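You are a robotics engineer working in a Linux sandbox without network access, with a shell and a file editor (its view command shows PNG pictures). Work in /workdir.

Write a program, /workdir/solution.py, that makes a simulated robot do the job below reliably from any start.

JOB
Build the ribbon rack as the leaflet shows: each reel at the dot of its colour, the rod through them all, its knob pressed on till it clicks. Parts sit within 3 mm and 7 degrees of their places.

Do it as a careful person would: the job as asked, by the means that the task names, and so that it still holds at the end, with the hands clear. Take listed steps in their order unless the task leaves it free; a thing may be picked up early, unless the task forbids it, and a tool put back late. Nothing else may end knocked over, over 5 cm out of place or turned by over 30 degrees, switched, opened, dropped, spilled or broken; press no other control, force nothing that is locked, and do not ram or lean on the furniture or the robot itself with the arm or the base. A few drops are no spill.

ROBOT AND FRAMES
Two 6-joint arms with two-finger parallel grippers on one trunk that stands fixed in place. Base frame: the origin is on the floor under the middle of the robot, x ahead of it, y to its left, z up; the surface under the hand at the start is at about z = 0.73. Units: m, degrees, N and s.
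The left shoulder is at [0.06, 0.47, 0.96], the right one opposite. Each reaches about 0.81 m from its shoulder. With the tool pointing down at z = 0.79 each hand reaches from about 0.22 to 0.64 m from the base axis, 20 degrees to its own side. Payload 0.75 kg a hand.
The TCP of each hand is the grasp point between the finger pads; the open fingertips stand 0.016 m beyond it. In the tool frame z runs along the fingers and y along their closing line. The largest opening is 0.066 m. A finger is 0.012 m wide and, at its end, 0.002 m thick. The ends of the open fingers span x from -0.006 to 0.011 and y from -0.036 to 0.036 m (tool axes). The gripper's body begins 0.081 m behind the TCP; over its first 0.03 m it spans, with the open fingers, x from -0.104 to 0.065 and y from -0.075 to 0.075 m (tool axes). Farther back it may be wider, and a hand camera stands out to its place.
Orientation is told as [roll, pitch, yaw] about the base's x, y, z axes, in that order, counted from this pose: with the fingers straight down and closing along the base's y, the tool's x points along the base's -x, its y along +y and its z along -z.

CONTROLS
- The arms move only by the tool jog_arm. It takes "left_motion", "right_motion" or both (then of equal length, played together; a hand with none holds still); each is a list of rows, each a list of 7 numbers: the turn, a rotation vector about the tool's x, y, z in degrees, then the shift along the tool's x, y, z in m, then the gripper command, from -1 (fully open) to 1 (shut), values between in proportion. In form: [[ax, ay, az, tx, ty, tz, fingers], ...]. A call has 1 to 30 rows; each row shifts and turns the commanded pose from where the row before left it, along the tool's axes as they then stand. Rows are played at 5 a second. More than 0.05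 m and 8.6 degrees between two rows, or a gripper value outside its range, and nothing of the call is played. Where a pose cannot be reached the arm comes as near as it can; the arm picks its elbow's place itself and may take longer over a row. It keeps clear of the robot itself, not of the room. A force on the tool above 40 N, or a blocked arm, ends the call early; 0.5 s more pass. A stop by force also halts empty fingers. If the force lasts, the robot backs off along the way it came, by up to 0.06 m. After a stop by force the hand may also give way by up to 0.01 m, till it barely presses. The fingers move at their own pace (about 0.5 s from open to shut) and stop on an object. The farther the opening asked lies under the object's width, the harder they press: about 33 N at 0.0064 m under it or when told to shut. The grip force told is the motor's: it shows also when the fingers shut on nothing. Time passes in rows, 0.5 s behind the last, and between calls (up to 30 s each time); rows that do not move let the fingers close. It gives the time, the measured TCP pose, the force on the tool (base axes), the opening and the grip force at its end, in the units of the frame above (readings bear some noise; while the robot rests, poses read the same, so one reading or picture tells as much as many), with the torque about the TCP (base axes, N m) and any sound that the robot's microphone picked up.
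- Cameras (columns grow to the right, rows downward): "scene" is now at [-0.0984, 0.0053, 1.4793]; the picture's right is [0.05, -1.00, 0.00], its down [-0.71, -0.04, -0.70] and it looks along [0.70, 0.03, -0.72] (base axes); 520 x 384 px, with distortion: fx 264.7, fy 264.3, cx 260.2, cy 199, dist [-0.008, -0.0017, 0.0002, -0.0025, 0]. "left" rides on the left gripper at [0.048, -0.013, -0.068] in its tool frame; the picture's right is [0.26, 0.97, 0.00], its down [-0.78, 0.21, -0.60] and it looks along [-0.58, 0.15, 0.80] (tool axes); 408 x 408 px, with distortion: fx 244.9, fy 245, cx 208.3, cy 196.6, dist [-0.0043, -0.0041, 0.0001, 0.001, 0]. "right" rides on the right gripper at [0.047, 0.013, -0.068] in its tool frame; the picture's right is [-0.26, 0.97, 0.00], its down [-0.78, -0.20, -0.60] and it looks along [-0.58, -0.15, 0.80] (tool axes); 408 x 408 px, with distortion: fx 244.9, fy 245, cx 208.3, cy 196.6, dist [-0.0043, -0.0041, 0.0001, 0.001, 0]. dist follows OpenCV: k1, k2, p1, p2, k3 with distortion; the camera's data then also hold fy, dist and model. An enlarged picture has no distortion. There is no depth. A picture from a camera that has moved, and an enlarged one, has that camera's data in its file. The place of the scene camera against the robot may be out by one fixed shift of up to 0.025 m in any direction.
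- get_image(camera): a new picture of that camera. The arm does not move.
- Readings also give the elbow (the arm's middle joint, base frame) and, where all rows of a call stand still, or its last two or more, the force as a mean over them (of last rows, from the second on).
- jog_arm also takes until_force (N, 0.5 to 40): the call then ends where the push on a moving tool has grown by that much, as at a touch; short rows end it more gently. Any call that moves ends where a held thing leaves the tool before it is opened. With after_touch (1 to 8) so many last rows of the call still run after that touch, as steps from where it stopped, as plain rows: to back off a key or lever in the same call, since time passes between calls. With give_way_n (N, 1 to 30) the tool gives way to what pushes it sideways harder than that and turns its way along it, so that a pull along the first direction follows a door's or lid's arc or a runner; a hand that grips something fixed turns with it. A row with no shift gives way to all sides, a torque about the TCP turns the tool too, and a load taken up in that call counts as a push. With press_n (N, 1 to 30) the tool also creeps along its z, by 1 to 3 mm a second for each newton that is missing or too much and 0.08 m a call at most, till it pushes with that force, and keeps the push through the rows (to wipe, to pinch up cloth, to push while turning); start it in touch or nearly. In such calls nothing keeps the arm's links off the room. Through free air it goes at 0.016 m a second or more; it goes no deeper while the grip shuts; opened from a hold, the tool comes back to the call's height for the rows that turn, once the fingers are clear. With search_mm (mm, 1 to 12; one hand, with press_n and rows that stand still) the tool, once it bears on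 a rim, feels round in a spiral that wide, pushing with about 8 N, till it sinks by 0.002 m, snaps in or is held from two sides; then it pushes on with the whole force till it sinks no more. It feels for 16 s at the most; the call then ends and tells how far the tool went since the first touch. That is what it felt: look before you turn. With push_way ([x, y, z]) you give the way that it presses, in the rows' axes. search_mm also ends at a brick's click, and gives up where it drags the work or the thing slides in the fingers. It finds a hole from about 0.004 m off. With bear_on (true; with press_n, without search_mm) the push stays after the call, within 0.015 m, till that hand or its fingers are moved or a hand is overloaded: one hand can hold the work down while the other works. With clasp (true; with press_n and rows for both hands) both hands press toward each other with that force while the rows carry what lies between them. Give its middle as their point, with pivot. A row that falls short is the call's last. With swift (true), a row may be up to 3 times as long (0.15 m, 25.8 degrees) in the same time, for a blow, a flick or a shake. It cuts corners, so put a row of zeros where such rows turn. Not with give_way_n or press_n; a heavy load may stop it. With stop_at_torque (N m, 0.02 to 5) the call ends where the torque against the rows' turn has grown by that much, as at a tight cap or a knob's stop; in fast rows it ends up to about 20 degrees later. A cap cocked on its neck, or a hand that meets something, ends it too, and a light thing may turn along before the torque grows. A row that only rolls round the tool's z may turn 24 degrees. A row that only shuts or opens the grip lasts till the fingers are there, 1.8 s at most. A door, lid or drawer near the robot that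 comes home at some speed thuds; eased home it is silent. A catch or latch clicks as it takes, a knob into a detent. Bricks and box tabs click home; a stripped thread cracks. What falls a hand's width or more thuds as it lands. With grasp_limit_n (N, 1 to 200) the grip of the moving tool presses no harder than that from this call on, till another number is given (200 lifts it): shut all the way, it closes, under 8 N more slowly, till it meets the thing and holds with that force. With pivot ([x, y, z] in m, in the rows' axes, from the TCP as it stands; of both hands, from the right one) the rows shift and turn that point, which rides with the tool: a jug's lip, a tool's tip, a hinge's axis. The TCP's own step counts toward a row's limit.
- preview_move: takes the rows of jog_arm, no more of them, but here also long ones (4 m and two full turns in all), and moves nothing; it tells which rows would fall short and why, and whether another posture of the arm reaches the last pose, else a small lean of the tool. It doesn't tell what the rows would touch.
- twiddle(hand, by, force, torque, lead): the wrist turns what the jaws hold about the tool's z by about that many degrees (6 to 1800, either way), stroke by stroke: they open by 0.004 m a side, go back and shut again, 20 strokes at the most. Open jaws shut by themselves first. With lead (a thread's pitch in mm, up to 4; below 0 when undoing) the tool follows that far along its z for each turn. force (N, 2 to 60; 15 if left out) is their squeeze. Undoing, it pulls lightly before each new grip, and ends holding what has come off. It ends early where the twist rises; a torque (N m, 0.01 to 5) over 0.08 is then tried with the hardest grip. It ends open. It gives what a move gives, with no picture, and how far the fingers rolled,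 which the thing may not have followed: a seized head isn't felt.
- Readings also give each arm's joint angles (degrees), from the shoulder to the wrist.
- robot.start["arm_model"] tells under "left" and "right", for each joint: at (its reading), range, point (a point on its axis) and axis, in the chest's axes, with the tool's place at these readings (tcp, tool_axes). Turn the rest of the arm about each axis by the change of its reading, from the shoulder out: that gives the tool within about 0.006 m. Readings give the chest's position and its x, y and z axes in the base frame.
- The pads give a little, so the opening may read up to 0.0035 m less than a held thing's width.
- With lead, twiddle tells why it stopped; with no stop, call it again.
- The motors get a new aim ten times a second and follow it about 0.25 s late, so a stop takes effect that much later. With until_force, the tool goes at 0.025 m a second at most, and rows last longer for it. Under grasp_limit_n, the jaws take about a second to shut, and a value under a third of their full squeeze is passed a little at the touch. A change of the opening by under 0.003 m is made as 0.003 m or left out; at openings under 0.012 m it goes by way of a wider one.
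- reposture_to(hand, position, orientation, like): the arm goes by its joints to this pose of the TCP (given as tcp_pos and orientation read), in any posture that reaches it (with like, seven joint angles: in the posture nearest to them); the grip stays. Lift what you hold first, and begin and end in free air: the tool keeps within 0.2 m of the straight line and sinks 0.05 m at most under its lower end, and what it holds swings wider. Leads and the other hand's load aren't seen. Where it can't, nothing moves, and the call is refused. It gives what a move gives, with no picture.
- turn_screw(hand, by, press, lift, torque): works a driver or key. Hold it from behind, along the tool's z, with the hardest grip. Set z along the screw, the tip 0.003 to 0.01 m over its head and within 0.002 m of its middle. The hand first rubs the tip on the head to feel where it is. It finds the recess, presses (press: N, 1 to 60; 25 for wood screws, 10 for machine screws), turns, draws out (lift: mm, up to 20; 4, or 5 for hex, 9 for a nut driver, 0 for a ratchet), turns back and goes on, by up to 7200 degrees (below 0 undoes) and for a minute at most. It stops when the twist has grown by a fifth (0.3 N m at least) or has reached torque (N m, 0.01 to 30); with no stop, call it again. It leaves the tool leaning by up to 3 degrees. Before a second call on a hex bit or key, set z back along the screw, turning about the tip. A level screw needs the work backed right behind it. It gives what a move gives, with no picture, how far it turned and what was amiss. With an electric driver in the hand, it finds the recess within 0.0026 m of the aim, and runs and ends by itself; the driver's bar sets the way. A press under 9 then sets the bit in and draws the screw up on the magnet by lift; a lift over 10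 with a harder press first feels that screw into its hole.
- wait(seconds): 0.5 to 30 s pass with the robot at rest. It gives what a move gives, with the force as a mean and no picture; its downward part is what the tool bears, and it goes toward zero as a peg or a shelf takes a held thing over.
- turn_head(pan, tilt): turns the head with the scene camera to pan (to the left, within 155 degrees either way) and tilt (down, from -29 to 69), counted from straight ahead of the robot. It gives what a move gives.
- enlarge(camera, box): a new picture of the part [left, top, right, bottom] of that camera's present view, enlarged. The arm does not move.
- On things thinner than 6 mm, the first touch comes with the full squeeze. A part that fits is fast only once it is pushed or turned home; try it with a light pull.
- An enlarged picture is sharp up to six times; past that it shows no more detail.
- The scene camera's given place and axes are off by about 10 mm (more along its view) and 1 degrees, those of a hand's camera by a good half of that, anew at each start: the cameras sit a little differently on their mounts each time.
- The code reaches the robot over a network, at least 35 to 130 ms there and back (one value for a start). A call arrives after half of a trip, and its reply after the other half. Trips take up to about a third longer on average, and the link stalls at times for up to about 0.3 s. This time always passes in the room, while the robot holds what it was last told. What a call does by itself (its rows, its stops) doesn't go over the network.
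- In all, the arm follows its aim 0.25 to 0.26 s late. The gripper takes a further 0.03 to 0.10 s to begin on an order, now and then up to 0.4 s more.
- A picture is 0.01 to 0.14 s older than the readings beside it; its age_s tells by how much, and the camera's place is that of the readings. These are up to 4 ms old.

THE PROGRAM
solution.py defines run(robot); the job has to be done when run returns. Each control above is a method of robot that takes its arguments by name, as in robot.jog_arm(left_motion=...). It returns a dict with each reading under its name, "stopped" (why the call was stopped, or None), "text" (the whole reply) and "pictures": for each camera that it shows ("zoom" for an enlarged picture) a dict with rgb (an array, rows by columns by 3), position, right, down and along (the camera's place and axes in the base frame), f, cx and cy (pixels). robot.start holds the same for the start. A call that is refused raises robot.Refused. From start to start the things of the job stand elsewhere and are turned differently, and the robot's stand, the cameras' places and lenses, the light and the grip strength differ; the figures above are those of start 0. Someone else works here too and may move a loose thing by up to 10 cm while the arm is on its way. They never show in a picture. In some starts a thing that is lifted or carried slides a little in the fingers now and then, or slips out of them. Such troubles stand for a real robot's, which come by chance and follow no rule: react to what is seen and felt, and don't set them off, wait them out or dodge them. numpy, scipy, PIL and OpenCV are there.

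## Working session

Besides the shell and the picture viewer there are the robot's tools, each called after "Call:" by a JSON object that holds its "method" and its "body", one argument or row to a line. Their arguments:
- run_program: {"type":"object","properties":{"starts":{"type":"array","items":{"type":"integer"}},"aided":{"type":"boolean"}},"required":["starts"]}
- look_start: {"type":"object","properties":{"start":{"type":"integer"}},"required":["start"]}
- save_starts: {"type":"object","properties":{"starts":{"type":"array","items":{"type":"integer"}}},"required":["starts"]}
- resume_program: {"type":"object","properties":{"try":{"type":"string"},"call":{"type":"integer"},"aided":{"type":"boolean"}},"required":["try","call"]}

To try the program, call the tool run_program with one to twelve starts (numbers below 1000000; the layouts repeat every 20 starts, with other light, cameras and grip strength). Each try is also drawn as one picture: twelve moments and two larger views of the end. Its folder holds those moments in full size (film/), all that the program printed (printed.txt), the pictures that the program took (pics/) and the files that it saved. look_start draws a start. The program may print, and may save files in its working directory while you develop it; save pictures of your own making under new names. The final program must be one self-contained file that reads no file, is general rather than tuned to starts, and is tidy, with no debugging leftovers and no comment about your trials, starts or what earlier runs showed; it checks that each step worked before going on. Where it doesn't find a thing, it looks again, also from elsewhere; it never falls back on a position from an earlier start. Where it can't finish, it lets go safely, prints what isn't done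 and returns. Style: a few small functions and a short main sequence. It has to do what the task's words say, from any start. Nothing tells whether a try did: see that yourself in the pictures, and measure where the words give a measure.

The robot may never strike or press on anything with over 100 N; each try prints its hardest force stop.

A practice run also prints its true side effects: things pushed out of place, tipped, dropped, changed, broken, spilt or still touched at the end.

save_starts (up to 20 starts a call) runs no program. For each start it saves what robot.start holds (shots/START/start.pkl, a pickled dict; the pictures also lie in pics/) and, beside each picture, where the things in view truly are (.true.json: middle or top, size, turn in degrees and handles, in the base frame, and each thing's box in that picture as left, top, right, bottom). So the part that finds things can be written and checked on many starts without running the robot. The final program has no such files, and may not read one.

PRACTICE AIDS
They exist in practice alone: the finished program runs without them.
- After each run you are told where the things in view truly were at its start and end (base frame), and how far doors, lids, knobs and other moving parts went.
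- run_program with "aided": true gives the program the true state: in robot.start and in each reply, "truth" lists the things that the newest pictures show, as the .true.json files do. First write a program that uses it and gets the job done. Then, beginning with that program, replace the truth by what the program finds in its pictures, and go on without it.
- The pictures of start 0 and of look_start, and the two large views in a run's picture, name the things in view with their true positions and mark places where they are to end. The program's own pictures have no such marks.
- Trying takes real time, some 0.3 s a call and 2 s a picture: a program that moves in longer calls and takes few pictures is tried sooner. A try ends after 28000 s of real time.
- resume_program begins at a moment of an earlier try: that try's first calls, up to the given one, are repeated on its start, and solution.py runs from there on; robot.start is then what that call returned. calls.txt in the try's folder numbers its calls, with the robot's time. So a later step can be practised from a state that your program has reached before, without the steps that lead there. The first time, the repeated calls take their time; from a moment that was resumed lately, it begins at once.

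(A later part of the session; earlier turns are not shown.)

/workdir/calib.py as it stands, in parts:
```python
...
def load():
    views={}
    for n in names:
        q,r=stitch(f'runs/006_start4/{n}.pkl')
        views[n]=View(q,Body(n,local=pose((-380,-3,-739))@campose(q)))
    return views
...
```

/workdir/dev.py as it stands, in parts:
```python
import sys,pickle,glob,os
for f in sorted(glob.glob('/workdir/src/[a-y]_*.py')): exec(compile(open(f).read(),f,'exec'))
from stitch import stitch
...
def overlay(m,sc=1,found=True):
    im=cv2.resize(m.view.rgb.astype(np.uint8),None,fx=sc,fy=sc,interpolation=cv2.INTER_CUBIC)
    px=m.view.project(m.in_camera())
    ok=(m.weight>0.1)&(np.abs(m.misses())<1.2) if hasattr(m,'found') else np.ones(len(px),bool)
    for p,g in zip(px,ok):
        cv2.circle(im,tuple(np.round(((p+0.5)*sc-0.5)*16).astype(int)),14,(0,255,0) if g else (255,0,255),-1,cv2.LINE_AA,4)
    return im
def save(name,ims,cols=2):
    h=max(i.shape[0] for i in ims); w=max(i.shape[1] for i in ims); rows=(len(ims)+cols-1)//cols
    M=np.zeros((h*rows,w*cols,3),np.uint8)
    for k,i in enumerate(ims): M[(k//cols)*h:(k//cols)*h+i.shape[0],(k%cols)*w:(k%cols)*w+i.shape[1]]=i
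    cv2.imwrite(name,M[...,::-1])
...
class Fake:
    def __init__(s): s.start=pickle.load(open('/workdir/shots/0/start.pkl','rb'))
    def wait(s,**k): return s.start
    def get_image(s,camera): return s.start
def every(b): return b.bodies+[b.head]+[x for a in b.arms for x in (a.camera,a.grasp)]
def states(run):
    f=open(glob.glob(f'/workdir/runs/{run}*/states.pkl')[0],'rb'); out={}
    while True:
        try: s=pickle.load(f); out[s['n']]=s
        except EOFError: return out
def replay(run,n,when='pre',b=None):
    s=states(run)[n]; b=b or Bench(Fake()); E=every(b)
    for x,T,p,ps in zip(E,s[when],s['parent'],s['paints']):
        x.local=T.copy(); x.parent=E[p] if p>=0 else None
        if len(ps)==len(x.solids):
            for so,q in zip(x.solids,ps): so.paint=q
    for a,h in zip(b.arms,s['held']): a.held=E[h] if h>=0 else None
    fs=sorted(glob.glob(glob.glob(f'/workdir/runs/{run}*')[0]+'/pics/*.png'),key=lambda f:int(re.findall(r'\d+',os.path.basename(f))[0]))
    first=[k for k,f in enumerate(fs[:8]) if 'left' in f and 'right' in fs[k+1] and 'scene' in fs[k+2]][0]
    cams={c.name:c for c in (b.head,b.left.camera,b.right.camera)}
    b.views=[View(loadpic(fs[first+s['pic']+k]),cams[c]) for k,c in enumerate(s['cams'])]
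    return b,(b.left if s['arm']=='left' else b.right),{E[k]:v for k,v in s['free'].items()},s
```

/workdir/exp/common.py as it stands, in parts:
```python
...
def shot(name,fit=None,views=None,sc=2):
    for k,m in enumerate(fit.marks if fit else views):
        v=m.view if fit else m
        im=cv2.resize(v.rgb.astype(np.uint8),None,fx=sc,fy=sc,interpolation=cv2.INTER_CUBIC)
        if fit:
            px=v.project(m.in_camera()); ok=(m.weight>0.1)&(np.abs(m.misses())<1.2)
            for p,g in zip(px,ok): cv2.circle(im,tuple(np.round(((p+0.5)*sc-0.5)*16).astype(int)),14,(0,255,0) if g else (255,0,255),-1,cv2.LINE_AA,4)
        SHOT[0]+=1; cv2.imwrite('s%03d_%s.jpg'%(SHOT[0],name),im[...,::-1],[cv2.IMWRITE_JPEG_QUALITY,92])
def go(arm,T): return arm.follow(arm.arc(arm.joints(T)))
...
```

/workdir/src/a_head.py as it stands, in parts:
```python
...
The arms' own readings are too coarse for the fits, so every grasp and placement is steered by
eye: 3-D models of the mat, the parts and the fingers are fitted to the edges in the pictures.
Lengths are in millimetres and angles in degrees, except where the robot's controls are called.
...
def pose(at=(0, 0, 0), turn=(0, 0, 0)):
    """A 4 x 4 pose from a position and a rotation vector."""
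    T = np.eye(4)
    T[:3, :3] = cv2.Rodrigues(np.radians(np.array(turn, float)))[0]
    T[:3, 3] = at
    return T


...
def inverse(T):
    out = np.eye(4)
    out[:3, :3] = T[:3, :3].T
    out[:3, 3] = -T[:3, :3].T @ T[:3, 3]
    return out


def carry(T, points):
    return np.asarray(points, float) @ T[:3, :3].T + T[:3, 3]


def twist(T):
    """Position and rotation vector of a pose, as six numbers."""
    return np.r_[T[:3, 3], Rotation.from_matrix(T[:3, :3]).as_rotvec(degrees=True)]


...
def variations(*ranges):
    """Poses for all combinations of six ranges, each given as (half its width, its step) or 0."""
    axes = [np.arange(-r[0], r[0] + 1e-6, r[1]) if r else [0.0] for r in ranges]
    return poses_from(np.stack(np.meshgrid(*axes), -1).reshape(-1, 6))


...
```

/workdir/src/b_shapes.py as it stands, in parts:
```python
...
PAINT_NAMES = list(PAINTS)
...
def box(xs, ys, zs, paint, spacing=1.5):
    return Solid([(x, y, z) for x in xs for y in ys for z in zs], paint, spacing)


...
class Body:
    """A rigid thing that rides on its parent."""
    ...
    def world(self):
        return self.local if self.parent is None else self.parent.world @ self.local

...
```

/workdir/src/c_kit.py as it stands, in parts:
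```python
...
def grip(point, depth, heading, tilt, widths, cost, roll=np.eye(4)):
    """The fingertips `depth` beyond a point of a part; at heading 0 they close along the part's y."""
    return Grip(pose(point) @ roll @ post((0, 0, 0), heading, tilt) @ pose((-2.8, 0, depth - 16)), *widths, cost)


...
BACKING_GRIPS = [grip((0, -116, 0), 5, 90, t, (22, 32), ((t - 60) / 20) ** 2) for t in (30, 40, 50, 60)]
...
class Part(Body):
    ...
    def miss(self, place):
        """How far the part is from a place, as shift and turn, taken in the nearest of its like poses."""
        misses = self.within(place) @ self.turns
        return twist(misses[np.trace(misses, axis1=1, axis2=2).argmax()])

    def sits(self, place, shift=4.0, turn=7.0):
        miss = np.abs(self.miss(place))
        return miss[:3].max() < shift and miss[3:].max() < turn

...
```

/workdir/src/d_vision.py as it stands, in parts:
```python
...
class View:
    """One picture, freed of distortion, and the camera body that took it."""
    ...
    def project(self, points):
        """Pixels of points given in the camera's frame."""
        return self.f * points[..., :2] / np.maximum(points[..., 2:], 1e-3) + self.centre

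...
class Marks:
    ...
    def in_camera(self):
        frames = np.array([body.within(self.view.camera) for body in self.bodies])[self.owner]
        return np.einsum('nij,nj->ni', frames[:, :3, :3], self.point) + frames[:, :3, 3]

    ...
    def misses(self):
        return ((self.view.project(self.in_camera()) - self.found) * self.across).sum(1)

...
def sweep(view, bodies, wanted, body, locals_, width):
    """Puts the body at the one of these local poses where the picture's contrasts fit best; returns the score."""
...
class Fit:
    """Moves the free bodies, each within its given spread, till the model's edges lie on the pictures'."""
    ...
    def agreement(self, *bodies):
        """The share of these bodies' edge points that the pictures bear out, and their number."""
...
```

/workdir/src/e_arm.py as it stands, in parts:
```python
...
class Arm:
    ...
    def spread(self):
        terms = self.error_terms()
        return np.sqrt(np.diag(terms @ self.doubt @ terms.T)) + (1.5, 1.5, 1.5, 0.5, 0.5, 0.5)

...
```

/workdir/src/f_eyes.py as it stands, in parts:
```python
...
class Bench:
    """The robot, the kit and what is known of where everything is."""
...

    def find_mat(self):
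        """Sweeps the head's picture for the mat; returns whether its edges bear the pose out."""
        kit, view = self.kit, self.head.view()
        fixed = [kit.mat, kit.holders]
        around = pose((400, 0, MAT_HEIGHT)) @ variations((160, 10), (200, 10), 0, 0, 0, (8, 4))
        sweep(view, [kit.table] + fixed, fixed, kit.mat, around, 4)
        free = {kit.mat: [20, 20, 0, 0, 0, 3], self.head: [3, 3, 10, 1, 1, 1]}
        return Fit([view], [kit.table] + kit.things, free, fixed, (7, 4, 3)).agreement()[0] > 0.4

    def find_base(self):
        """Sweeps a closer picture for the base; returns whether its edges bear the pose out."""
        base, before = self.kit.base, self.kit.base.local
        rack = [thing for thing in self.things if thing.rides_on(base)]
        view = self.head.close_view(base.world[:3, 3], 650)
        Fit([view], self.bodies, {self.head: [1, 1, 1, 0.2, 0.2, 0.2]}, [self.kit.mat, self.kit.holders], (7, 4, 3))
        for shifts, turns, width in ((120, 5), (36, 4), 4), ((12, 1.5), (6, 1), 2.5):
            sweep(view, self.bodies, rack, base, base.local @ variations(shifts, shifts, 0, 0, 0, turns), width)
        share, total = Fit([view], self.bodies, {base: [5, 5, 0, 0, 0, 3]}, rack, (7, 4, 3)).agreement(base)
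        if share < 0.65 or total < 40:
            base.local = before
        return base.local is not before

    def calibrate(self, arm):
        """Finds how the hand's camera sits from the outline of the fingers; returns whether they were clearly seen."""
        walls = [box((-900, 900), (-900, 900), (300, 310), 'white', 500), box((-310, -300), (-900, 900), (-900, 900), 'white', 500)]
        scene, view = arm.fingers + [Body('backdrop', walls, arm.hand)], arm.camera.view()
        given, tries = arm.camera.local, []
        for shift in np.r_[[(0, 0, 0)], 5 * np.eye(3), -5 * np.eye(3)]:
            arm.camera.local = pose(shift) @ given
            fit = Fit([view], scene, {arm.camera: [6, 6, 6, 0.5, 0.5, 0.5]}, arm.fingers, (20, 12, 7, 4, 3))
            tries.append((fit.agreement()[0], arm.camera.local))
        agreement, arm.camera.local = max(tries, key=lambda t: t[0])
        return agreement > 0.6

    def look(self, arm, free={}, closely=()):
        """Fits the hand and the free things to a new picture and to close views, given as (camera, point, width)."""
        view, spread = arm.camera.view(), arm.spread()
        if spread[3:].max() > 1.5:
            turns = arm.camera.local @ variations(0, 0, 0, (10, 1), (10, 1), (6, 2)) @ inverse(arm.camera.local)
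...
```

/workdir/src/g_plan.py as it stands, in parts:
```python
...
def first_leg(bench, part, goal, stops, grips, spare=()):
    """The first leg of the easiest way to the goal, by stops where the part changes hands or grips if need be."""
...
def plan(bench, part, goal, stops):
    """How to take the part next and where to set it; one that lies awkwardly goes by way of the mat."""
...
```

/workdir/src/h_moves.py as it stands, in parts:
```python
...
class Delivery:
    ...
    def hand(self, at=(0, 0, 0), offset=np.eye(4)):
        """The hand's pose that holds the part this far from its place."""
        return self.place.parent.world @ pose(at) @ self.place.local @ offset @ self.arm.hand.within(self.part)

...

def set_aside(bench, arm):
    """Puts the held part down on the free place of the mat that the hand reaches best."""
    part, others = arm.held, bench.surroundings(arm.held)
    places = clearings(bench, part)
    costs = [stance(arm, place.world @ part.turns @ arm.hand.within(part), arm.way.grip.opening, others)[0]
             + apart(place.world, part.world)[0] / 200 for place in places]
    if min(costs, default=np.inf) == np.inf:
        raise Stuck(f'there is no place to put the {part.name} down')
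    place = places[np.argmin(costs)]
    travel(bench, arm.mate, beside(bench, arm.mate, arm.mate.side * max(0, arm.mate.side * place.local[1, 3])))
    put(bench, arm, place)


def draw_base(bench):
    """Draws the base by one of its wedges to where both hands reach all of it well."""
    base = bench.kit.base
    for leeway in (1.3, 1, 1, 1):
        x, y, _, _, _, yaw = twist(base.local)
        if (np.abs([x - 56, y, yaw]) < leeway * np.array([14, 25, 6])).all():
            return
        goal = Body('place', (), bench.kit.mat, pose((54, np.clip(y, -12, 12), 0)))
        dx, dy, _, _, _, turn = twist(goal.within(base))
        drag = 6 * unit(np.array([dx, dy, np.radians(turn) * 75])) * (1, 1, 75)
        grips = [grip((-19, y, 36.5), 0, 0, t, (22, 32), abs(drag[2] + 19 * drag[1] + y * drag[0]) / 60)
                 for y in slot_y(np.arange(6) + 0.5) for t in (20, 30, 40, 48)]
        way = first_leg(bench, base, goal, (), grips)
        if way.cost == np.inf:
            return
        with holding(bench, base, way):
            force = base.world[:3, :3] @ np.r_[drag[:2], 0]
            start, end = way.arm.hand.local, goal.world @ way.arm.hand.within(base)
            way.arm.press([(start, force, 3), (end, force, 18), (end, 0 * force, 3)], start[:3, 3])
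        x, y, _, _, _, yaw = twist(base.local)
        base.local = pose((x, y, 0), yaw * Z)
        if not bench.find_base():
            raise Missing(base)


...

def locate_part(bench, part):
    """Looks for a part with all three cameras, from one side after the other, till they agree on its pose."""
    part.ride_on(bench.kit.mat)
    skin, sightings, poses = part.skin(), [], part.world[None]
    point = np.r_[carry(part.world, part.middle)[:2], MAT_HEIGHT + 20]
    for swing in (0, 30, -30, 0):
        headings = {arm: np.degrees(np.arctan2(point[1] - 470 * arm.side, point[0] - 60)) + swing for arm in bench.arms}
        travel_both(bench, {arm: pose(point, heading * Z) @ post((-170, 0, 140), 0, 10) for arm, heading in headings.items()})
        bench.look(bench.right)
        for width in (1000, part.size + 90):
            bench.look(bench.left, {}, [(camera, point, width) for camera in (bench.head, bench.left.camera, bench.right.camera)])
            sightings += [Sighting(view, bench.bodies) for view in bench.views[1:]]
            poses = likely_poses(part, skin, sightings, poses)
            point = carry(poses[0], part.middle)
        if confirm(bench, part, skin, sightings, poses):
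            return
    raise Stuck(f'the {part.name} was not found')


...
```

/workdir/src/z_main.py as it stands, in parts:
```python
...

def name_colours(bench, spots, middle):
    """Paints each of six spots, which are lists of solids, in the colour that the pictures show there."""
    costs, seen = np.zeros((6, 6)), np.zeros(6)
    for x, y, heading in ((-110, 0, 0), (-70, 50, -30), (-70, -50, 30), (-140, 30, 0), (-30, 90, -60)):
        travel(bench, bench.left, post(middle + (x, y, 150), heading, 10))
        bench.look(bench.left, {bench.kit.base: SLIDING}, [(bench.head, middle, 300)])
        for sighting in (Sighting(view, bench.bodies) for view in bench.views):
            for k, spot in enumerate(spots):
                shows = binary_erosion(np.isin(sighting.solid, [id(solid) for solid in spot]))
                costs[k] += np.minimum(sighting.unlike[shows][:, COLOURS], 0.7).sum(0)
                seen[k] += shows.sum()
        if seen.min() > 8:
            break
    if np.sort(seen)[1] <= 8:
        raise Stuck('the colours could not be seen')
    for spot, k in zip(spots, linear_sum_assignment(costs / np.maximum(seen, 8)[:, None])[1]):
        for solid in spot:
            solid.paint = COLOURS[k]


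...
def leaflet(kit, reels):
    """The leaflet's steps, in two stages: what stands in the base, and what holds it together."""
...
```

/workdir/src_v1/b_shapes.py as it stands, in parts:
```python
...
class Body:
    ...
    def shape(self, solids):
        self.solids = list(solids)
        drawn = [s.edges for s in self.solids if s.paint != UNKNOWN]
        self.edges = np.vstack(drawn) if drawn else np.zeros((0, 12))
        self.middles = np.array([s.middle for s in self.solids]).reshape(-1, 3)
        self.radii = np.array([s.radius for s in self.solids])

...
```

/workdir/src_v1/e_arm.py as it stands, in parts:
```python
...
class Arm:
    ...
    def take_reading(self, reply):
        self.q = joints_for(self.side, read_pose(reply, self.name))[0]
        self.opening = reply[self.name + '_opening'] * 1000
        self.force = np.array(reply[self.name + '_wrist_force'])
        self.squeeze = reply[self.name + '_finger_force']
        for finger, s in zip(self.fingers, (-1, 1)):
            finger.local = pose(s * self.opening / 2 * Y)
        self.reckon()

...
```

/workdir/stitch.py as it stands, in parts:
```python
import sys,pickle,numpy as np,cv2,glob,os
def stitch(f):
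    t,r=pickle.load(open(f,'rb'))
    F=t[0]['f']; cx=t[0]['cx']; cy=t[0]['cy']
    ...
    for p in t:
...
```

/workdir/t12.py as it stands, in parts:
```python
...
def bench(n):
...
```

```bash
cd /workdir && cat > exp/debug.py <<'EOF'

# ---- debugging wrappers (practice only)
import sys,time,pickle,traceback
PICS=[0]; STATES=open('states.pkl','wb'); JOGS=open('jogs.pkl','wb'); LAST=[None]
def every(b): return [b.kit.table]+b.kit.things+[x for a in b.arms for x in a.bodies+a.limbs]+[b.head]+[x for a in b.arms for x in (a.camera,a.grasp)]
np.set_printoptions(precision=1,suppress=True,linewidth=220,floatmode='fixed')
SHOT=[0]; CALLS=[0]; LOGF=open('log.txt','w'); T0=time.time()
def log(*a): print(*a,file=LOGF,flush=True)
def shot(name,fit,sc=1.25):
    ims=[]
    for m in fit.marks:
        v=m.view; k=sc*408/max(v.size)
        im=cv2.resize(v.rgb.clip(0,255).astype(np.uint8),None,fx=k,fy=k,interpolation=cv2.INTER_CUBIC)
        px=v.project(m.in_camera()); ok=(m.weight>0.1)&(np.abs(m.misses())<1.2)
        for p,g in zip(px,ok): cv2.circle(im,tuple(np.round(((p+0.5)*k-0.5)*16).astype(int)),13,(0,255,0) if g else (255,0,255),-1,cv2.LINE_AA,4)
        ims.append(cv2.copyMakeBorder(im,0,max(0,510-im.shape[0]),0,0,0)[:510])
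    if ims: cv2.imwrite('s%03d_%s.jpg'%(SHOT[0],name),np.hstack(ims)[...,::-1],[cv2.IMWRITE_JPEG_QUALITY,85])
class Counting:
    def __init__(s,r): s.r=r; s.start=r.start; s.Refused=r.Refused
    def __getattr__(s,n):
        def f(**k):
            CALLS[0]+=1; r=getattr(s.r,n)(**k)
            PICS[0]+=len(r.get('pictures',()))
            if r.get('truth'): LAST[0]=r['truth']
            extra=[l for l in r['text'].split('\n') if n in('jog_arm','wait') and not l.startswith(('t:','left_','right_','chest','head','stops so far','left joints','right joints'))and 'joints allow' not in l]
            if extra and any(e.strip() for e in extra): log('   TEXT',CALLS[0],' | '.join(extra)[:300])
            return r
        return f
_jog=jog
def jog(aims):
    before={a.name:(a.q.copy(),a.aim.copy()) for a in aims}
    r=_jog(aims); who=[sys._getframe(k).f_code.co_name for k in range(1,6) ]
    pickle.dump(dict(c=CALLS[0],t=r['t'],who=who,arms={a.name:dict(q0=before[a.name][0],aim0=before[a.name][1],rows=np.array(v),q=a.q.copy(),mate=a.mate.q.copy(),force=r[a.name+'_wrist_force'],held=a.held and a.held.name,opening=a.opening) for a,v in aims.items()}),JOGS); JOGS.flush()
    if len(aims)==2: log('   both c%d'%CALLS[0],r['left_wrist_force'],r['right_wrist_force'],r.get('heard'),r['stopped'])
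    return r
_look=Bench.look
def look(self,arm,free={},*a,**k):
    before={b:b.local.copy() for b in [arm.hand,*free]}
    E=every(self); pre=[b.local.copy() for b in E]; pic=PICS[0]; spread=arm.spread()
    fit=_look(self,arm,free,*a,**k)
    pickle.dump(dict(n=SHOT[0]+1,pic=pic,arm=arm.name,pre=pre,post=[b.local.copy() for b in E],parent=[E.index(b.parent) if b.parent else -1 for b in E],spread=spread,lost=[E.index(b) for b in self.lost],
        errors=[x.errors.copy() for x in self.arms],free={E.index(b):v for b,v in free.items()},cams=[v.camera.name for v in self.views],paints=[[s.paint for s in b.solids] for b in E],held=[E.index(x.held) if x.held else -1 for x in self.arms]),STATES); STATES.flush()
    SHOT[0]+=1; fr=sys._getframe(1); job=None
    while fr.f_code.co_name in('look','check'):
        if isinstance(fr.f_locals.get('self'),Delivery): job=fr.f_locals['self']
        fr=fr.f_back
    who=fr.f_code.co_name
    s='  s%03d c%d %s %s %.2f'%(SHOT[0],CALLS[0],who,arm.name[0],fit.agreement()[0])
    for b,T in before.items():
        t=twist(inverse(T)@b.local); shown=arm.held if b is arm.grasp else b
        s+=' | %s %.1f/%.1f'%(b.name,np.linalg.norm(t[:3]),np.linalg.norm(t[3:]))
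        if b is not arm.hand and shown is not None: s+=' (%.2f %d)'%fit.agreement(shown)
    if job: s+=' miss %s'%np.r_[job.miss(),job.part.miss(job.place)[3:]]
    log(s); shot(who,fit); return fit
Bench.look=look
def traced(name,say,owner=None):
    f=getattr(owner,name) if owner else globals()[name]
    def g(*a,**k):
        try: r=f(*a,**k)
        except (Stuck,Missing) as e:
            log('!!',name,'c%d %ds'%(CALLS[0],time.time()-T0),type(e).__name__,e); raise
        s=say(r,*a)
        if s is not None: log(name,'c%d %ds'%(CALLS[0],time.time()-T0),s)
        return r
    if owner: setattr(owner,name,g)
    else: globals()[name]=g
def where(p): return '%s %s'%(p.parent.name,twist(p.local))
traced('plan',lambda w,b,p,*a:'%s cost %.1f'%(p.name,w.cost)+' %s tilt %d across %d at %s -> %s'%(w.arm.name,np.degrees(np.arccos(-w.grip.pose[2,2])),w.grip.across,w.grip.pose[:3,3],where(w.place)))
traced('take',lambda r,b,p,w:'%s open %.1f grip err %s'%(p.name,w.arm.opening,twist(inverse(p.world@w.turn@w.grip.pose)@w.arm.hand.world)))
traced('put',lambda r,b,a,pl:'%s base %s'%([(p.name,p.miss(pl)) for p in b.kit.parts if p.sits(pl,10,30)],twist(b.kit.base.local)[[0,1,5]]))
traced('name_colours',lambda r,b,spots,m:str([PAINT_NAMES[s[0].paint] for s in spots]))
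traced('draw_base',lambda r,b:None)
traced('find_base',lambda r,b:'%s %s'%(r,twist(b.kit.base.local)[[0,1,5]]),Bench)
traced('find_mat',lambda r,b:'%s %s'%(r,twist(b.kit.mat.local)[[0,1,5]]),Bench)
traced('calibrate',lambda r,b,a:'%s %s'%(r,a.camera.local[:3,3]),Bench)
traced('inspect',lambda r,*a:'ok')
traced('set_aside',lambda r,*a:'ok')
traced('locate_part',lambda r,b,p:'%s %s world middle %s'%(p.name,where(p),carry(p.world,p.middle)))
traced('work',lambda r,*a:'ok')
_confirm=confirm
def confirm(bench,part,skin,sightings,poses):
    r=_confirm(bench,part,skin,sightings,poses); T=part.local
    fit=Fit(bench.views,bench.bodies+[part],{part:[.01]*6},[part],(3,)); part.local=T
    SHOT[0]+=1; shot('confirm',fit); log('  s%03d confirm %ds %s (%.2f %d) %s'%(SHOT[0],time.time()-T0,r,*fit.agreement(),where(part))); return r
_run=run
def run(robot):
    try: _run(Counting(robot))
    except Exception: log(traceback.format_exc()); raise
    log('END c%d %ds'%(CALLS[0],time.time()-T0))
EOF
python3 - <<'EOF'
s=open('/workdir/dev.py').read()
s=s.replace("def every(b): return b.bodies+[b.head]+[x for a in b.arms for x in (a.camera,a.grasp)]","def every(b): return [b.kit.table]+b.kit.things+[x for a in b.arms for x in a.bodies+a.limbs]+[b.head]+[x for a in b.arms for x in (a.camera,a.grasp)]")
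s=s.replace("b=b or Bench(Fake()); E=every(b)\n","b=b or Bench(Fake()); E=every(b); old=len(E)!=len(s['pre'])\n    if old: E.remove(b.kit.holders)\n    else:\n        b.lost=[E[k] for k in s['lost']]\n        for a,e in zip(b.arms,s['errors']): a.errors=e.copy()\n")
s=s.replace("for so,q in zip(x.solids,ps): so.paint=q","for so,q in zip(x.solids,ps): so.paint=PAINT_NAMES.index(OLD[q]) if old else q")
s=s.replace("def states(run):","OLD='unknown mat wood slot white brown steel black hole dot red pink yellow green blue purple'.split()\n@cache\ndef states(run):")
s=s.replace("""    def __init__(s): s.start=pickle.load(open('/workdir/shots/0/start.pkl','rb'))
""","""    def __init__(s,n=0): s.start=pickle.load(open('/workdir/shots/%d/start.pkl'%n,'rb'))
    def enlarge(s,camera,box):
        p=s.start['pictures'][camera]; v=View(p,None); k=408/(box[2]-box[0])
        rgb=cv2.resize(v.rgb[box[1]:box[3],box[0]:box[2]],(408,408),interpolation=cv2.INTER_CUBIC).clip(0,255)
        return dict(pictures=dict(zoom=dict(rgb=rgb,f=v.f*k,cx=(p['cx']-box[0]+0.5)*k-0.5,cy=(p['cy']-box[1]+0.5)*k-0.5)))
""")
s=s.replace("glob.glob('/workdir/src/[a-y]_*.py')","glob.glob('/workdir/src/[a-z]_*.py')")
open('/workdir/dev.py','w').write(s)
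EOF
cat > t20.py <<'EOF'
from dev import *
import time
mats={}
for n in range(20):
    b=Bench(Fake(n)); t=time.time(); ok=b.find_mat(); t1=time.time()-t; okb=b.find_base(); t2=time.time()-t
    cal=[b.calibrate(a) for a in b.arms]
    tr=json.load(open(f'shots/{n}/pics/000_scene.true.json'))
    tr=tr if isinstance(tr,list) else tr.get('things',tr)
    base=[x for x in tr if 'base' in x['name']]
    print(n,ok,okb,cal,'mat',twist(b.kit.mat.local)[[0,1,5]].round(1),'base',twist(b.kit.base.local)[[0,1,5]].round(1),b.kit.base.world[:2,3].round(0),base and {k:v for k,v in base[0].items() if k in('middle','turn','turn_deg')},'%.1f %.1f'%(t1,t2))
    mats[n]=b.kit.mat.local,b.kit.base.local
pickle.dump(mats,open('mats.pkl','wb'))
EOF
python3 t20.py
```

```text
0 True True [np.True_, np.True_] mat [475.  -1.   0.] base [107.6  33.3  -3.2] [583.  32.] {} 0.2 0.9
1 True True [np.True_, np.True_] mat [412.3 -10.6   0. ] base [ 87.5  30.7 -14.6] [500.  20.] {} 0.2 0.9
2 True True [np.True_, np.True_] mat [410.1  -9.    0.6] base [56.9  0.8  0.2] [467.  -8.] {} 0.2 0.9
3 True True [np.True_, np.True_] mat [ 466.4 -116.1   -0. ] base [ 85.5 -28.3  -1.9] [ 552. -144.] {} 0.2 0.9
4 True True [np.True_, np.True_] mat [401.5  -8.9  -0.4] base [62.4 22.4 -9. ] [464.  13.] {} 0.1 0.8
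5 True True [np.True_, np.True_] mat [432.1 -21.3   1.9] base [106.1  60.5  -5.8] [536.  43.] {} 0.2 0.9
6 True True [np.True_, np.True_] mat [429.8 -55.4  -0.5] base [62.3 42.5  4. ] [492. -13.] {} 0.2 0.9
7 True True [np.True_, np.True_] mat [413.7 -49.4   0. ] base [56.9  1.1 -0.2] [471. -48.] {} 0.2 0.9
8 True True [np.True_, np.True_] mat [464.8  -4.3   0.2] base [56.9  1.2  0.1] [522.  -3.] {} 0.2 0.9
9 True True [np.True_, np.True_] mat [469.7  62.8   1.5] base [74.7 41.6 14.7] [543. 106.] {} 0.2 0.8
10 True True [np.True_, np.True_] mat [412.6 -13.8   0.3] base [56.5  0.5 -0. ] [469. -13.] {} 0.2 1.0
11 True True [np.True_, np.True_] mat [ 463.6 -112.    -2.1] base [56.9  1.1 -0.1] [ 521. -113.] {} 0.2 0.9
12 True True [np.True_, np.True_] mat [414.5  21.7  -0. ] base [ 91.2   5.6 -11.6] [506.  27.] {} 0.2 0.9
13 True True [np.True_, np.True_] mat [474.8 -39.6   0.7] base [56.7  0.2 -0.2] [532. -39.] {} 0.2 0.9
14 True True [np.False_, np.True_] mat [428.6 -48.9   0.3] base [78.7 74.3 -2.9] [507.  26.] {} 0.2 1.0
15 True True [np.True_, np.False_] mat [470.4 -54.1   0.1] base [85.  47.7  2.6] [555.  -6.] {} 0.2 0.9
16 True True [np.True_, np.True_] mat [408.1 -50.    0.5] base [55.9  0.4  0.1] [464. -49.] {} 0.2 0.9
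17 True True [np.True_, np.True_] mat [442.2  54.9   1.1] base [56.8  0.4 -0.3] [499.  56.] {} 0.2 0.9
18 True True [np.True_, np.True_] mat [417.3  -1.7  -0.1] base [56.7  0.2 -0.2] [474.  -2.] {} 0.2 0.9
19 True True [np.True_, np.True_] mat [476.2  57.3   0.5] base [74.5 34.9 10.8] [550.  93.] {} 0.2 0.8
```

```bash
cd /workdir && cat > t21.py <<'EOF'
from dev import *
ims=[]
for n in range(20):
    b=Bench(Fake(n)); out=[]
    for arm in b.arms:
        g=arm.camera.local.copy(); b.calibrate(arm)
        walls = [box((-900, 900), (-900, 900), (300, 310), 'white', 500), box((-310, -300), (-900, 900), (-900, 900), 'white', 500)]
        scene, view = arm.fingers + [Body('backdrop', walls, arm.hand)], arm.camera.view()
        f=Fit([view],scene,{arm.camera:[.01]*6},arm.fingers,(3,)); out.append('%.2f %d'%f.agreement()+str(twist(inverse(g)@arm.camera.local).round(1)))
        if f.agreement()[0]<0.7: ims.append(overlay(f.marks[0],1.3))
    print(n,out)
save('pics/m1.png',ims[:6],3)
EOF
python3 t21.py
cat > t22.py <<'EOF'
from dev import *
import time
mats=pickle.load(open('mats.pkl','rb'))
for n in range(20):
  for bx,by in ((66,20),) if abs(mats[n][1][0,3]-56.5)>2 else ((56,0),):
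    b=Bench(Fake(n)); kit=b.kit; kit.mat.local=mats[n][0]; kit.base.local=pose((bx,by*np.sign(mats[n][1][1,3]),0)); t=time.time()
    reels=[kit.reels[k] for k in (4,0,5,2,3,1)]; out=[]
    for steps in leaflet(kit,reels):
        for step in steps:
            legs=''
            for _ in range(5):
                others = [part for part in kit.parts if part is not step.part]
                stops = [stop for stop in step.stops if not any(part.sits(stop, 8, 180) for part in others)]
                try: w=plan(b,step.part,step.goal,stops)
                except Stuck: legs+='X'; step.part.parent,step.part.local=kit.base,step.goal.local; break
                if not legs: legs='%.0f'%w.cost
                legs+=w.arm.name[0]+'m'*(w.place.parent is kit.mat)
                step.part.parent,step.part.local=w.place.parent,w.place.local
                if step.part.sits(step.goal): break
            out.append(step.part.name[:2]+legs)
            if step.part is kit.rod:
                b.left.held=kit.knob; out.append('back%.0f'%first_leg(b,kit.rod,step.goal,(),BACKING_GRIPS).cost); b.left.held=None
    print(n,kit.base.world[:2,3].round(0),' '.join(out),'%.0fs'%(time.time()-t))
EOF
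python3 t22.py
```

```text
0 ['0.87 175[ 6.6  0.6 -6.4  0.3  0.3  0.2]', '0.82 172[-2.9  3.1 -2.5  0.4 -0.1  0.2]']
1 ['0.91 175[-0.   4.2 -2.7 -0.   0.4 -0.2]', '0.87 175[-1.9  1.2 -0.3  0.   0.1 -0.1]']
2 ['0.97 176[ 5.1 -2.7 -1.5  0.5  0.3 -0.1]', '0.87 180[ 5.7  2.7  6.3 -0.2  0.4 -0.4]']
3 ['0.87 176[-0.7  5.6 -1.1 -0.7 -0.1  0. ]', '0.96 164[-6.4 -1.5  4.5 -0.4 -0.3 -0.2]']
4 ['0.93 169[-1.4  3.   1.6 -0.2 -0.  -0.2]', '0.90 171[-3.7  4.8 -6.7  0.3  0.1  0.4]']
5 ['0.96 178[ 2.8  1.3 -3.7  0.1  0.5  0.3]', '0.92 166[-8.  -0.3 -5.3 -0.3 -0.4 -0.1]']
6 ['0.78 171[ 1.2  5.7  2.5  0.   0.4 -0.4]', '0.90 178[-2.3 -2.4 -4.6  0.   0.4 -0.4]']
7 ['0.95 173[ 1.7  2.7 -7.8  0.2  0.3 -0.1]', '0.96 168[-3.8 -3.   6.5 -0.4 -0.4  0.6]']
8 ['0.91 174[-2.6 -1.7  2.7 -0.3  0.4  0.8]', '0.76 174[-0.7  7.6  1.1  0.3  0.1  0.3]']
9 ['0.89 179[ 1.6 -3.4  5.9 -0.  -0.4  0.8]', '0.86 176[ 2.5  2.5 -3.3 -0.7 -0.2  0.3]']
10 ['0.95 168[ 3.2  5.7  5.  -0.2  0.4  0.7]', '0.98 161[-2.3 -4.1 10.6 -0.6 -0.3  0.4]']
11 ['0.90 176[ 1.6  2.8 -0.9  0.4  0.5  0.3]', '0.96 182[ 0.4 -4.2  0.2 -0.3 -0.8  0.5]']
12 ['0.93 179[-3.6 -4.7  2.7 -0.4 -0.   0.2]', '0.98 166[-0.2 -2.3  7.5  0.  -0.5 -0.3]']
13 ['0.88 176[ 3.   0.4  0.1 -0.3 -1.2  0.8]', '0.97 178[ 0.5 -0.3 -9.8 -0.3 -0.1 -0.4]']
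14 ['0.55 170[ 0.5  9.4 -1.6  0.5  1.  -0.7]', '0.62 172[ 4.1  8.6  3.4 -0.  -0.4  1.1]']
15 ['0.95 177[ 6.7  0.2 -3.8  0.5  0.4 -0.7]', '0.59 168[ 0.4 -0.3  8.3 -0.1 -0.5  0.6]']
16 ['0.87 163[-1.5 -0.8 11.8 -0.3  0.4 -0.4]', '0.82 171[ 2.9  4.2  4.6 -0.8  0.   0.6]']
17 ['0.97 172[ 7.5 -1.1 -0.7 -0.1 -0.  -0.3]', '0.87 181[ 4.6 -1.6 -2.9 -0.2  0.3 -0.1]']
18 ['0.93 181[ 0.5 -1.5  0.9  0.3  0.4 -0.2]', '0.98 179[ 0.7 -1.5 -0.5  0.  -0.2  0.2]']
19 ['0.76 174[-1.1 10.4 -4.1  0.3  0.7  0.5]', '0.90 182[ 5.7 -3.7  1.9 -0.6 -0.1 -0.3]']
0 [541.  19.] en12rl en6r di12rl di12rl di13rl di7r di6r re11lr re6l re5l re4l re4l re3l ro3r back4 kn4l ra8l ra5l 5s
1 [478.   9.] en8rl en5r di8rl di6r di6r di5r di5r re6l re4l re3l re3l re3l re3l ro3r back3 kn5l ra6l ra4r 3s
2 [466.  -8.] en8rl en5r di7r di5r di5r di5r di4r re6l re5l re3l re3l re3l re3l ro3r back3 kn5l ra6r ra4r 3s
3 [ 532. -136.] en7r en5r di5r di4r di4r di4r di4r re13lr re6r re11lr re11lr re12lr re7l ro3r back3 kn6l ra6r ra4r 4s
4 [468.  11.] en8rl en5r di8rl di6r di5r di5r di4r re5l re4l re3l re3l re3l re2l ro3r back3 kn5l ra6l ra4r 4s
5 [497.   1.] en9rl en5r di9rl di6r di6r di5r di4r re7l re5l re4l re3l re3l re3l ro3r back3 kn5l ra7l ra5r 4s
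6 [496. -36.] en10rl en5r di6r di5r di5r di5r di4r re7lr re7l re5l re4l re4l re3l ro3r back3 kn5l ra6r ra4r 4s
7 [470. -49.] en8r en5r di5r di5r di4r di4r di4r re7lr re7lr re5l re4l re3l re3l ro3r back3 kn5l ra5r ra4r 4s
8 [521.  -4.] en10rl en5r di10rl di7r di6r di6r di4r re9lr re6l re5l re4l re4l re3l ro3r back3 kn4l ra7r ra5r 4s
9 [535.  85.] en11rl en5r di11rl di11rl di12rl di12rl di8r re5l re4l re3l re3l re3l re2l ro4r back5 kn4l ra6l ra4l 3s
10 [469. -14.] en8rl en5r di7r di5r di5r di4r di4r re7l re5l re4l re3l re3l re3l ro3r back3 kn5l ra6r ra4r 4s
11 [ 520. -114.] en7r en5r di5r di4r di4r di4r di4r re11lr re6r re10lr re10lr re7l re5l ro3r back3 kn5l ra5r ra4r 4s
12 [480.  42.] en8rl en5r di8rl di8rl di7r di6r di5r re5l re4l re3l re3l re3l re2l ro3r back3 kn5l ra6l ra4l 3s
13 [531. -39.] en11rl en5r di11rl di6r di6r di4r di4r re10lr re10lr re7l re5l re4l re3l ro3r back3 kn4l ra7r ra4r 5s
14 [495. -29.] en10rl en5r di7r di5r di5r di5r di4r re7lr re7l re5l re4l re3l re3l ro3r back3 kn5l ra7r ra4r 4s
15 [536. -34.] en12rl en5r di12rl di6r di6r di5r di4r re10lr re10lr re7l re5l re5l re4l ro3r back3 kn5l ra7r ra5r 5s
16 [464. -49.] en8r en5r di5r di5r di4r di4r di4r re7lr re7lr re5l re4l re3l re3l ro3r back3 kn5l ra5r ra4r 5s
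17 [498.  56.] en9rl en5r di9rl di9rl di9rl di6r di6r re5l re4l re3l re3l re3l re2l ro3r back3 kn5l ra6l ra4l 3s
18 [473.  -2.] en8rl en5r di8rl di5r di5r di5r di4r re6l re5l re3l re3l re3l re3l ro3r back3 kn5l ra6r ra4r 4s
19 [542.  78.] en11rl en5r di12rl di12rl di12rl di13rl di8r re5l re4l re4l re3l re3l re3l ro4r back5 kn4l ra7l ra5l 3s
```

View /workdir/pics/m1.png

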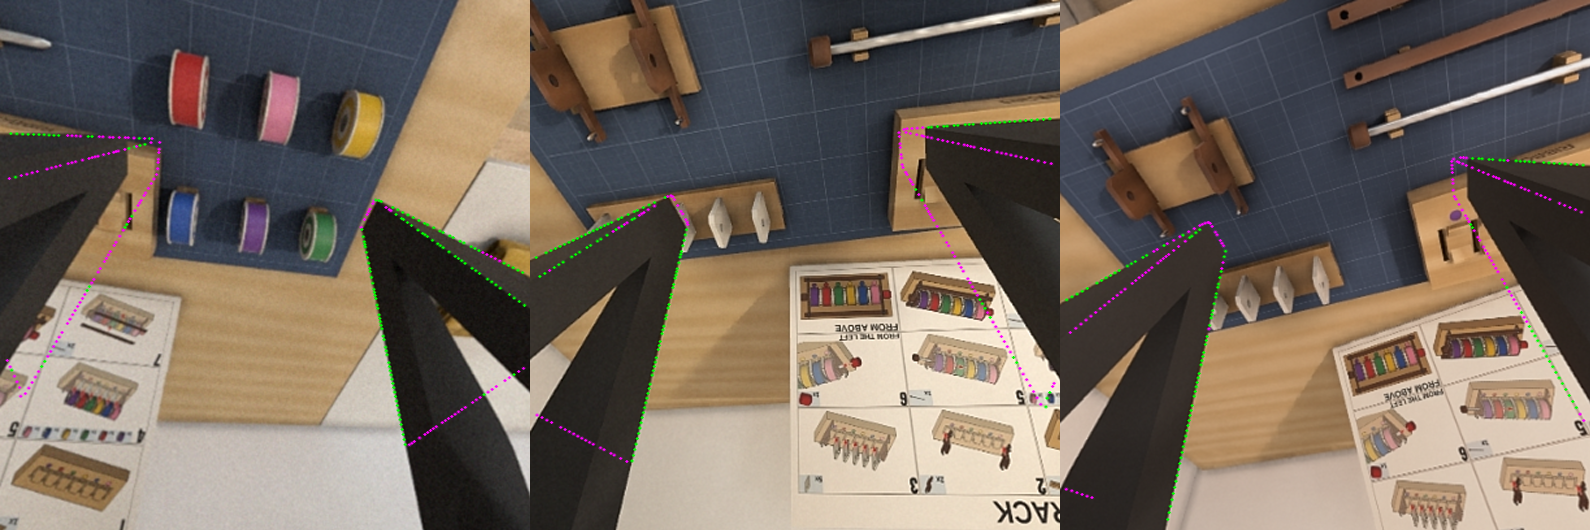

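```bash
cd /workdir && python3 - <<'EOF'
f='/workdir/src/f_eyes.py'
s=open(f).read()
a=s.index("        given, tries = arm.camera.local, []"); b=s.index("    def look(self")
s=s[:a]+'''        given, tries = arm.camera.local, []
        for width in (10, 6, 3):
            arm.camera.local = given
            sweep(view, scene, arm.fingers, arm.camera, variations((15, 1.5), (15, 1.5), (15, 1.5), 0, 0, 0) @ given, width)
            arm.camera.local = pose(arm.camera.local[:3, 3] - given[:3, 3]) @ given
            fit = Fit([view], scene, {arm.camera: [6, 6, 6, 0.5, 0.5, 0.5]}, arm.fingers)
            tries.append((fit.agreement()[0], arm.camera.local))
        agreement, best = max(tries, key=lambda t: t[0])
        arm.camera.local = best if agreement > 0.72 else given
        return agreement > 0.72

'''+s[b:]
s=s.replace("            arm.camera.local = pose(arm.camera.local[:3, 3] - given[:3, 3]) @ given\n","")
open(f,'w').write(s)
EOF
time python3 t21.py
```

```text
0 ['0.88 174[ 6.6  0.7 -6.5  0.3  0.3  0.2]', '0.81 172[-2.9  3.1 -2.5  0.4 -0.1  0.2]']
1 ['0.91 175[-0.   4.2 -2.7  0.   0.4 -0.2]', '0.88 176[-2.   1.2 -0.3  0.   0.1 -0.1]']
2 ['0.97 176[ 5.1 -2.7 -1.5  0.5  0.3 -0.1]', '0.87 180[ 5.7  2.7  6.3 -0.2  0.4 -0.4]']
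3 ['0.87 176[-0.7  5.6 -1.1 -0.6 -0.1  0. ]', '0.97 164[-6.5 -1.5  4.5 -0.4 -0.3 -0.2]']
4 ['0.94 170[-1.4  3.   1.6 -0.2 -0.  -0.2]', '0.90 171[-3.7  4.8 -6.7  0.2  0.1  0.4]']
5 ['0.96 178[ 2.8  1.3 -3.7  0.1  0.5  0.3]', '0.92 166[-8.  -0.3 -5.3 -0.3 -0.4 -0.1]']
6 ['0.78 170[ 1.2  5.7  2.5  0.   0.4 -0.4]', '0.89 178[-2.2 -2.4 -4.6  0.   0.4 -0.4]']
7 ['0.95 175[ 1.7  2.7 -7.8  0.2  0.3 -0.1]', '0.96 168[-3.8 -3.   6.5 -0.4 -0.3  0.6]']
8 ['0.91 174[-2.6 -1.7  2.7 -0.3  0.4  0.8]', '0.76 175[-0.7  7.6  1.1  0.3  0.1  0.3]']
9 ['0.89 178[ 1.6 -3.5  6.  -0.  -0.4  0.8]', '0.85 174[ 2.5  2.5 -3.3 -0.7 -0.2  0.3]']
10 ['0.95 168[ 3.3  5.7  5.  -0.2  0.4  0.7]', '0.98 161[-2.3 -4.1 10.6 -0.6 -0.3  0.4]']
11 ['0.90 176[ 1.6  2.8 -0.9  0.4  0.4  0.3]', '0.96 182[ 0.4 -4.2  0.2 -0.3 -0.8  0.5]']
12 ['0.93 179[-3.6 -4.7  2.7 -0.4 -0.   0.2]', '0.98 166[-0.2 -2.3  7.5  0.  -0.5 -0.3]']
13 ['0.87 168[-1.3  1.9 -7.1 -0.4 -0.  -0.1]', '0.97 178[ 0.5 -0.3 -9.8 -0.3 -0.1 -0.4]']
14 ['0.91 158[ 4.2  5.   9.8 -0.5  0.7  0.2]', '0.99 158[ 0.2  5.7 12.2 -0.3  0.2  0.6]']
15 ['0.95 177[ 6.7  0.2 -3.8  0.5  0.4 -0.7]', '0.86 159[-2.  -1.7 12.9 -0.3  0.1  0.1]']
16 ['0.87 163[-1.6 -0.8 11.8 -0.3  0.4 -0.4]', '0.83 170[ 2.9  4.2  4.5 -0.7  0.1  0.6]']
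17 ['0.97 172[ 7.5 -1.1 -0.7 -0.1 -0.  -0.3]', '0.87 182[ 4.6 -1.6 -2.9 -0.1  0.3 -0.1]']
18 ['0.93 181[ 0.5 -1.5  0.9  0.3  0.4 -0.2]', '0.98 178[ 0.7 -1.5 -0.5  0.  -0.2  0.2]']
19 ['0.75 170[-1.2 10.5 -4.2  0.3  0.7  0.4]', '0.90 182[ 5.7 -3.7  1.9 -0.6 -0.1 -0.3]']Traceback (most recent call last):
  File "/workdir/t21.py", line 12, in <module>
    save('pics/m1.png',ims[:6],3)
    ~~~~^^^^^^^^^^^^^^^^^^^^^^^^^
  File "/workdir/dev.py", line 14, in save
    h=max(i.shape[0] for i in ims); w=max(i.shape[1] for i in ims); rows=(len(ims)+cols-1)//cols
ValueError: max() iterable argument is empty

real	0m22.982s
user	0m22.477s
sys	0m1.043s
```

```bash
cd /workdir && cat > t21.py <<'EOF'
from dev import *
ims=[]
for n,k,alt in ((13,0,None),(13,0,[3,.4,.1,-.3,-1.2,.8]),(6,0,None),(8,1,None),(19,0,None),(0,1,None)):
    b=Bench(Fake(n)); out=[]
    for arm in [b.arms[k]]:
        g=arm.camera.local.copy(); b.calibrate(arm)
        if alt: arm.camera.local=g@pose(alt[:3],alt[3:])
        walls = [box((-900, 900), (-900, 900), (300, 310), 'white', 500), box((-310, -300), (-900, 900), (-900, 900), 'white', 500)]
        scene, view = arm.fingers + [Body('backdrop', walls, arm.hand)], arm.camera.view()
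        f=Fit([view],scene,{arm.camera:[.1]*6},arm.fingers,(3,)); out.append('%.2f %d'%f.agreement()+str(twist(inverse(g)@arm.camera.local).round(1)))
        ims.append(overlay(f.marks[0],1.5))
    print(n,out)
save('pics/m1.png',ims[:6],3)
EOF
python3 t21.py
```

```text
13 ['0.87 168[-1.3  1.9 -7.1 -0.4 -0.  -0.1]']
13 ['0.87 175[ 3.   0.4  0.1 -0.3 -1.2  0.8]']
6 ['0.78 170[ 1.2  5.7  2.5  0.   0.4 -0.4]']
8 ['0.76 175[-0.7  7.6  1.1  0.3  0.1  0.3]']
19 ['0.75 170[-1.2 10.5 -4.2  0.3  0.7  0.5]']
0 ['0.81 172[-2.9  3.1 -2.5  0.4 -0.1  0.2]']
```

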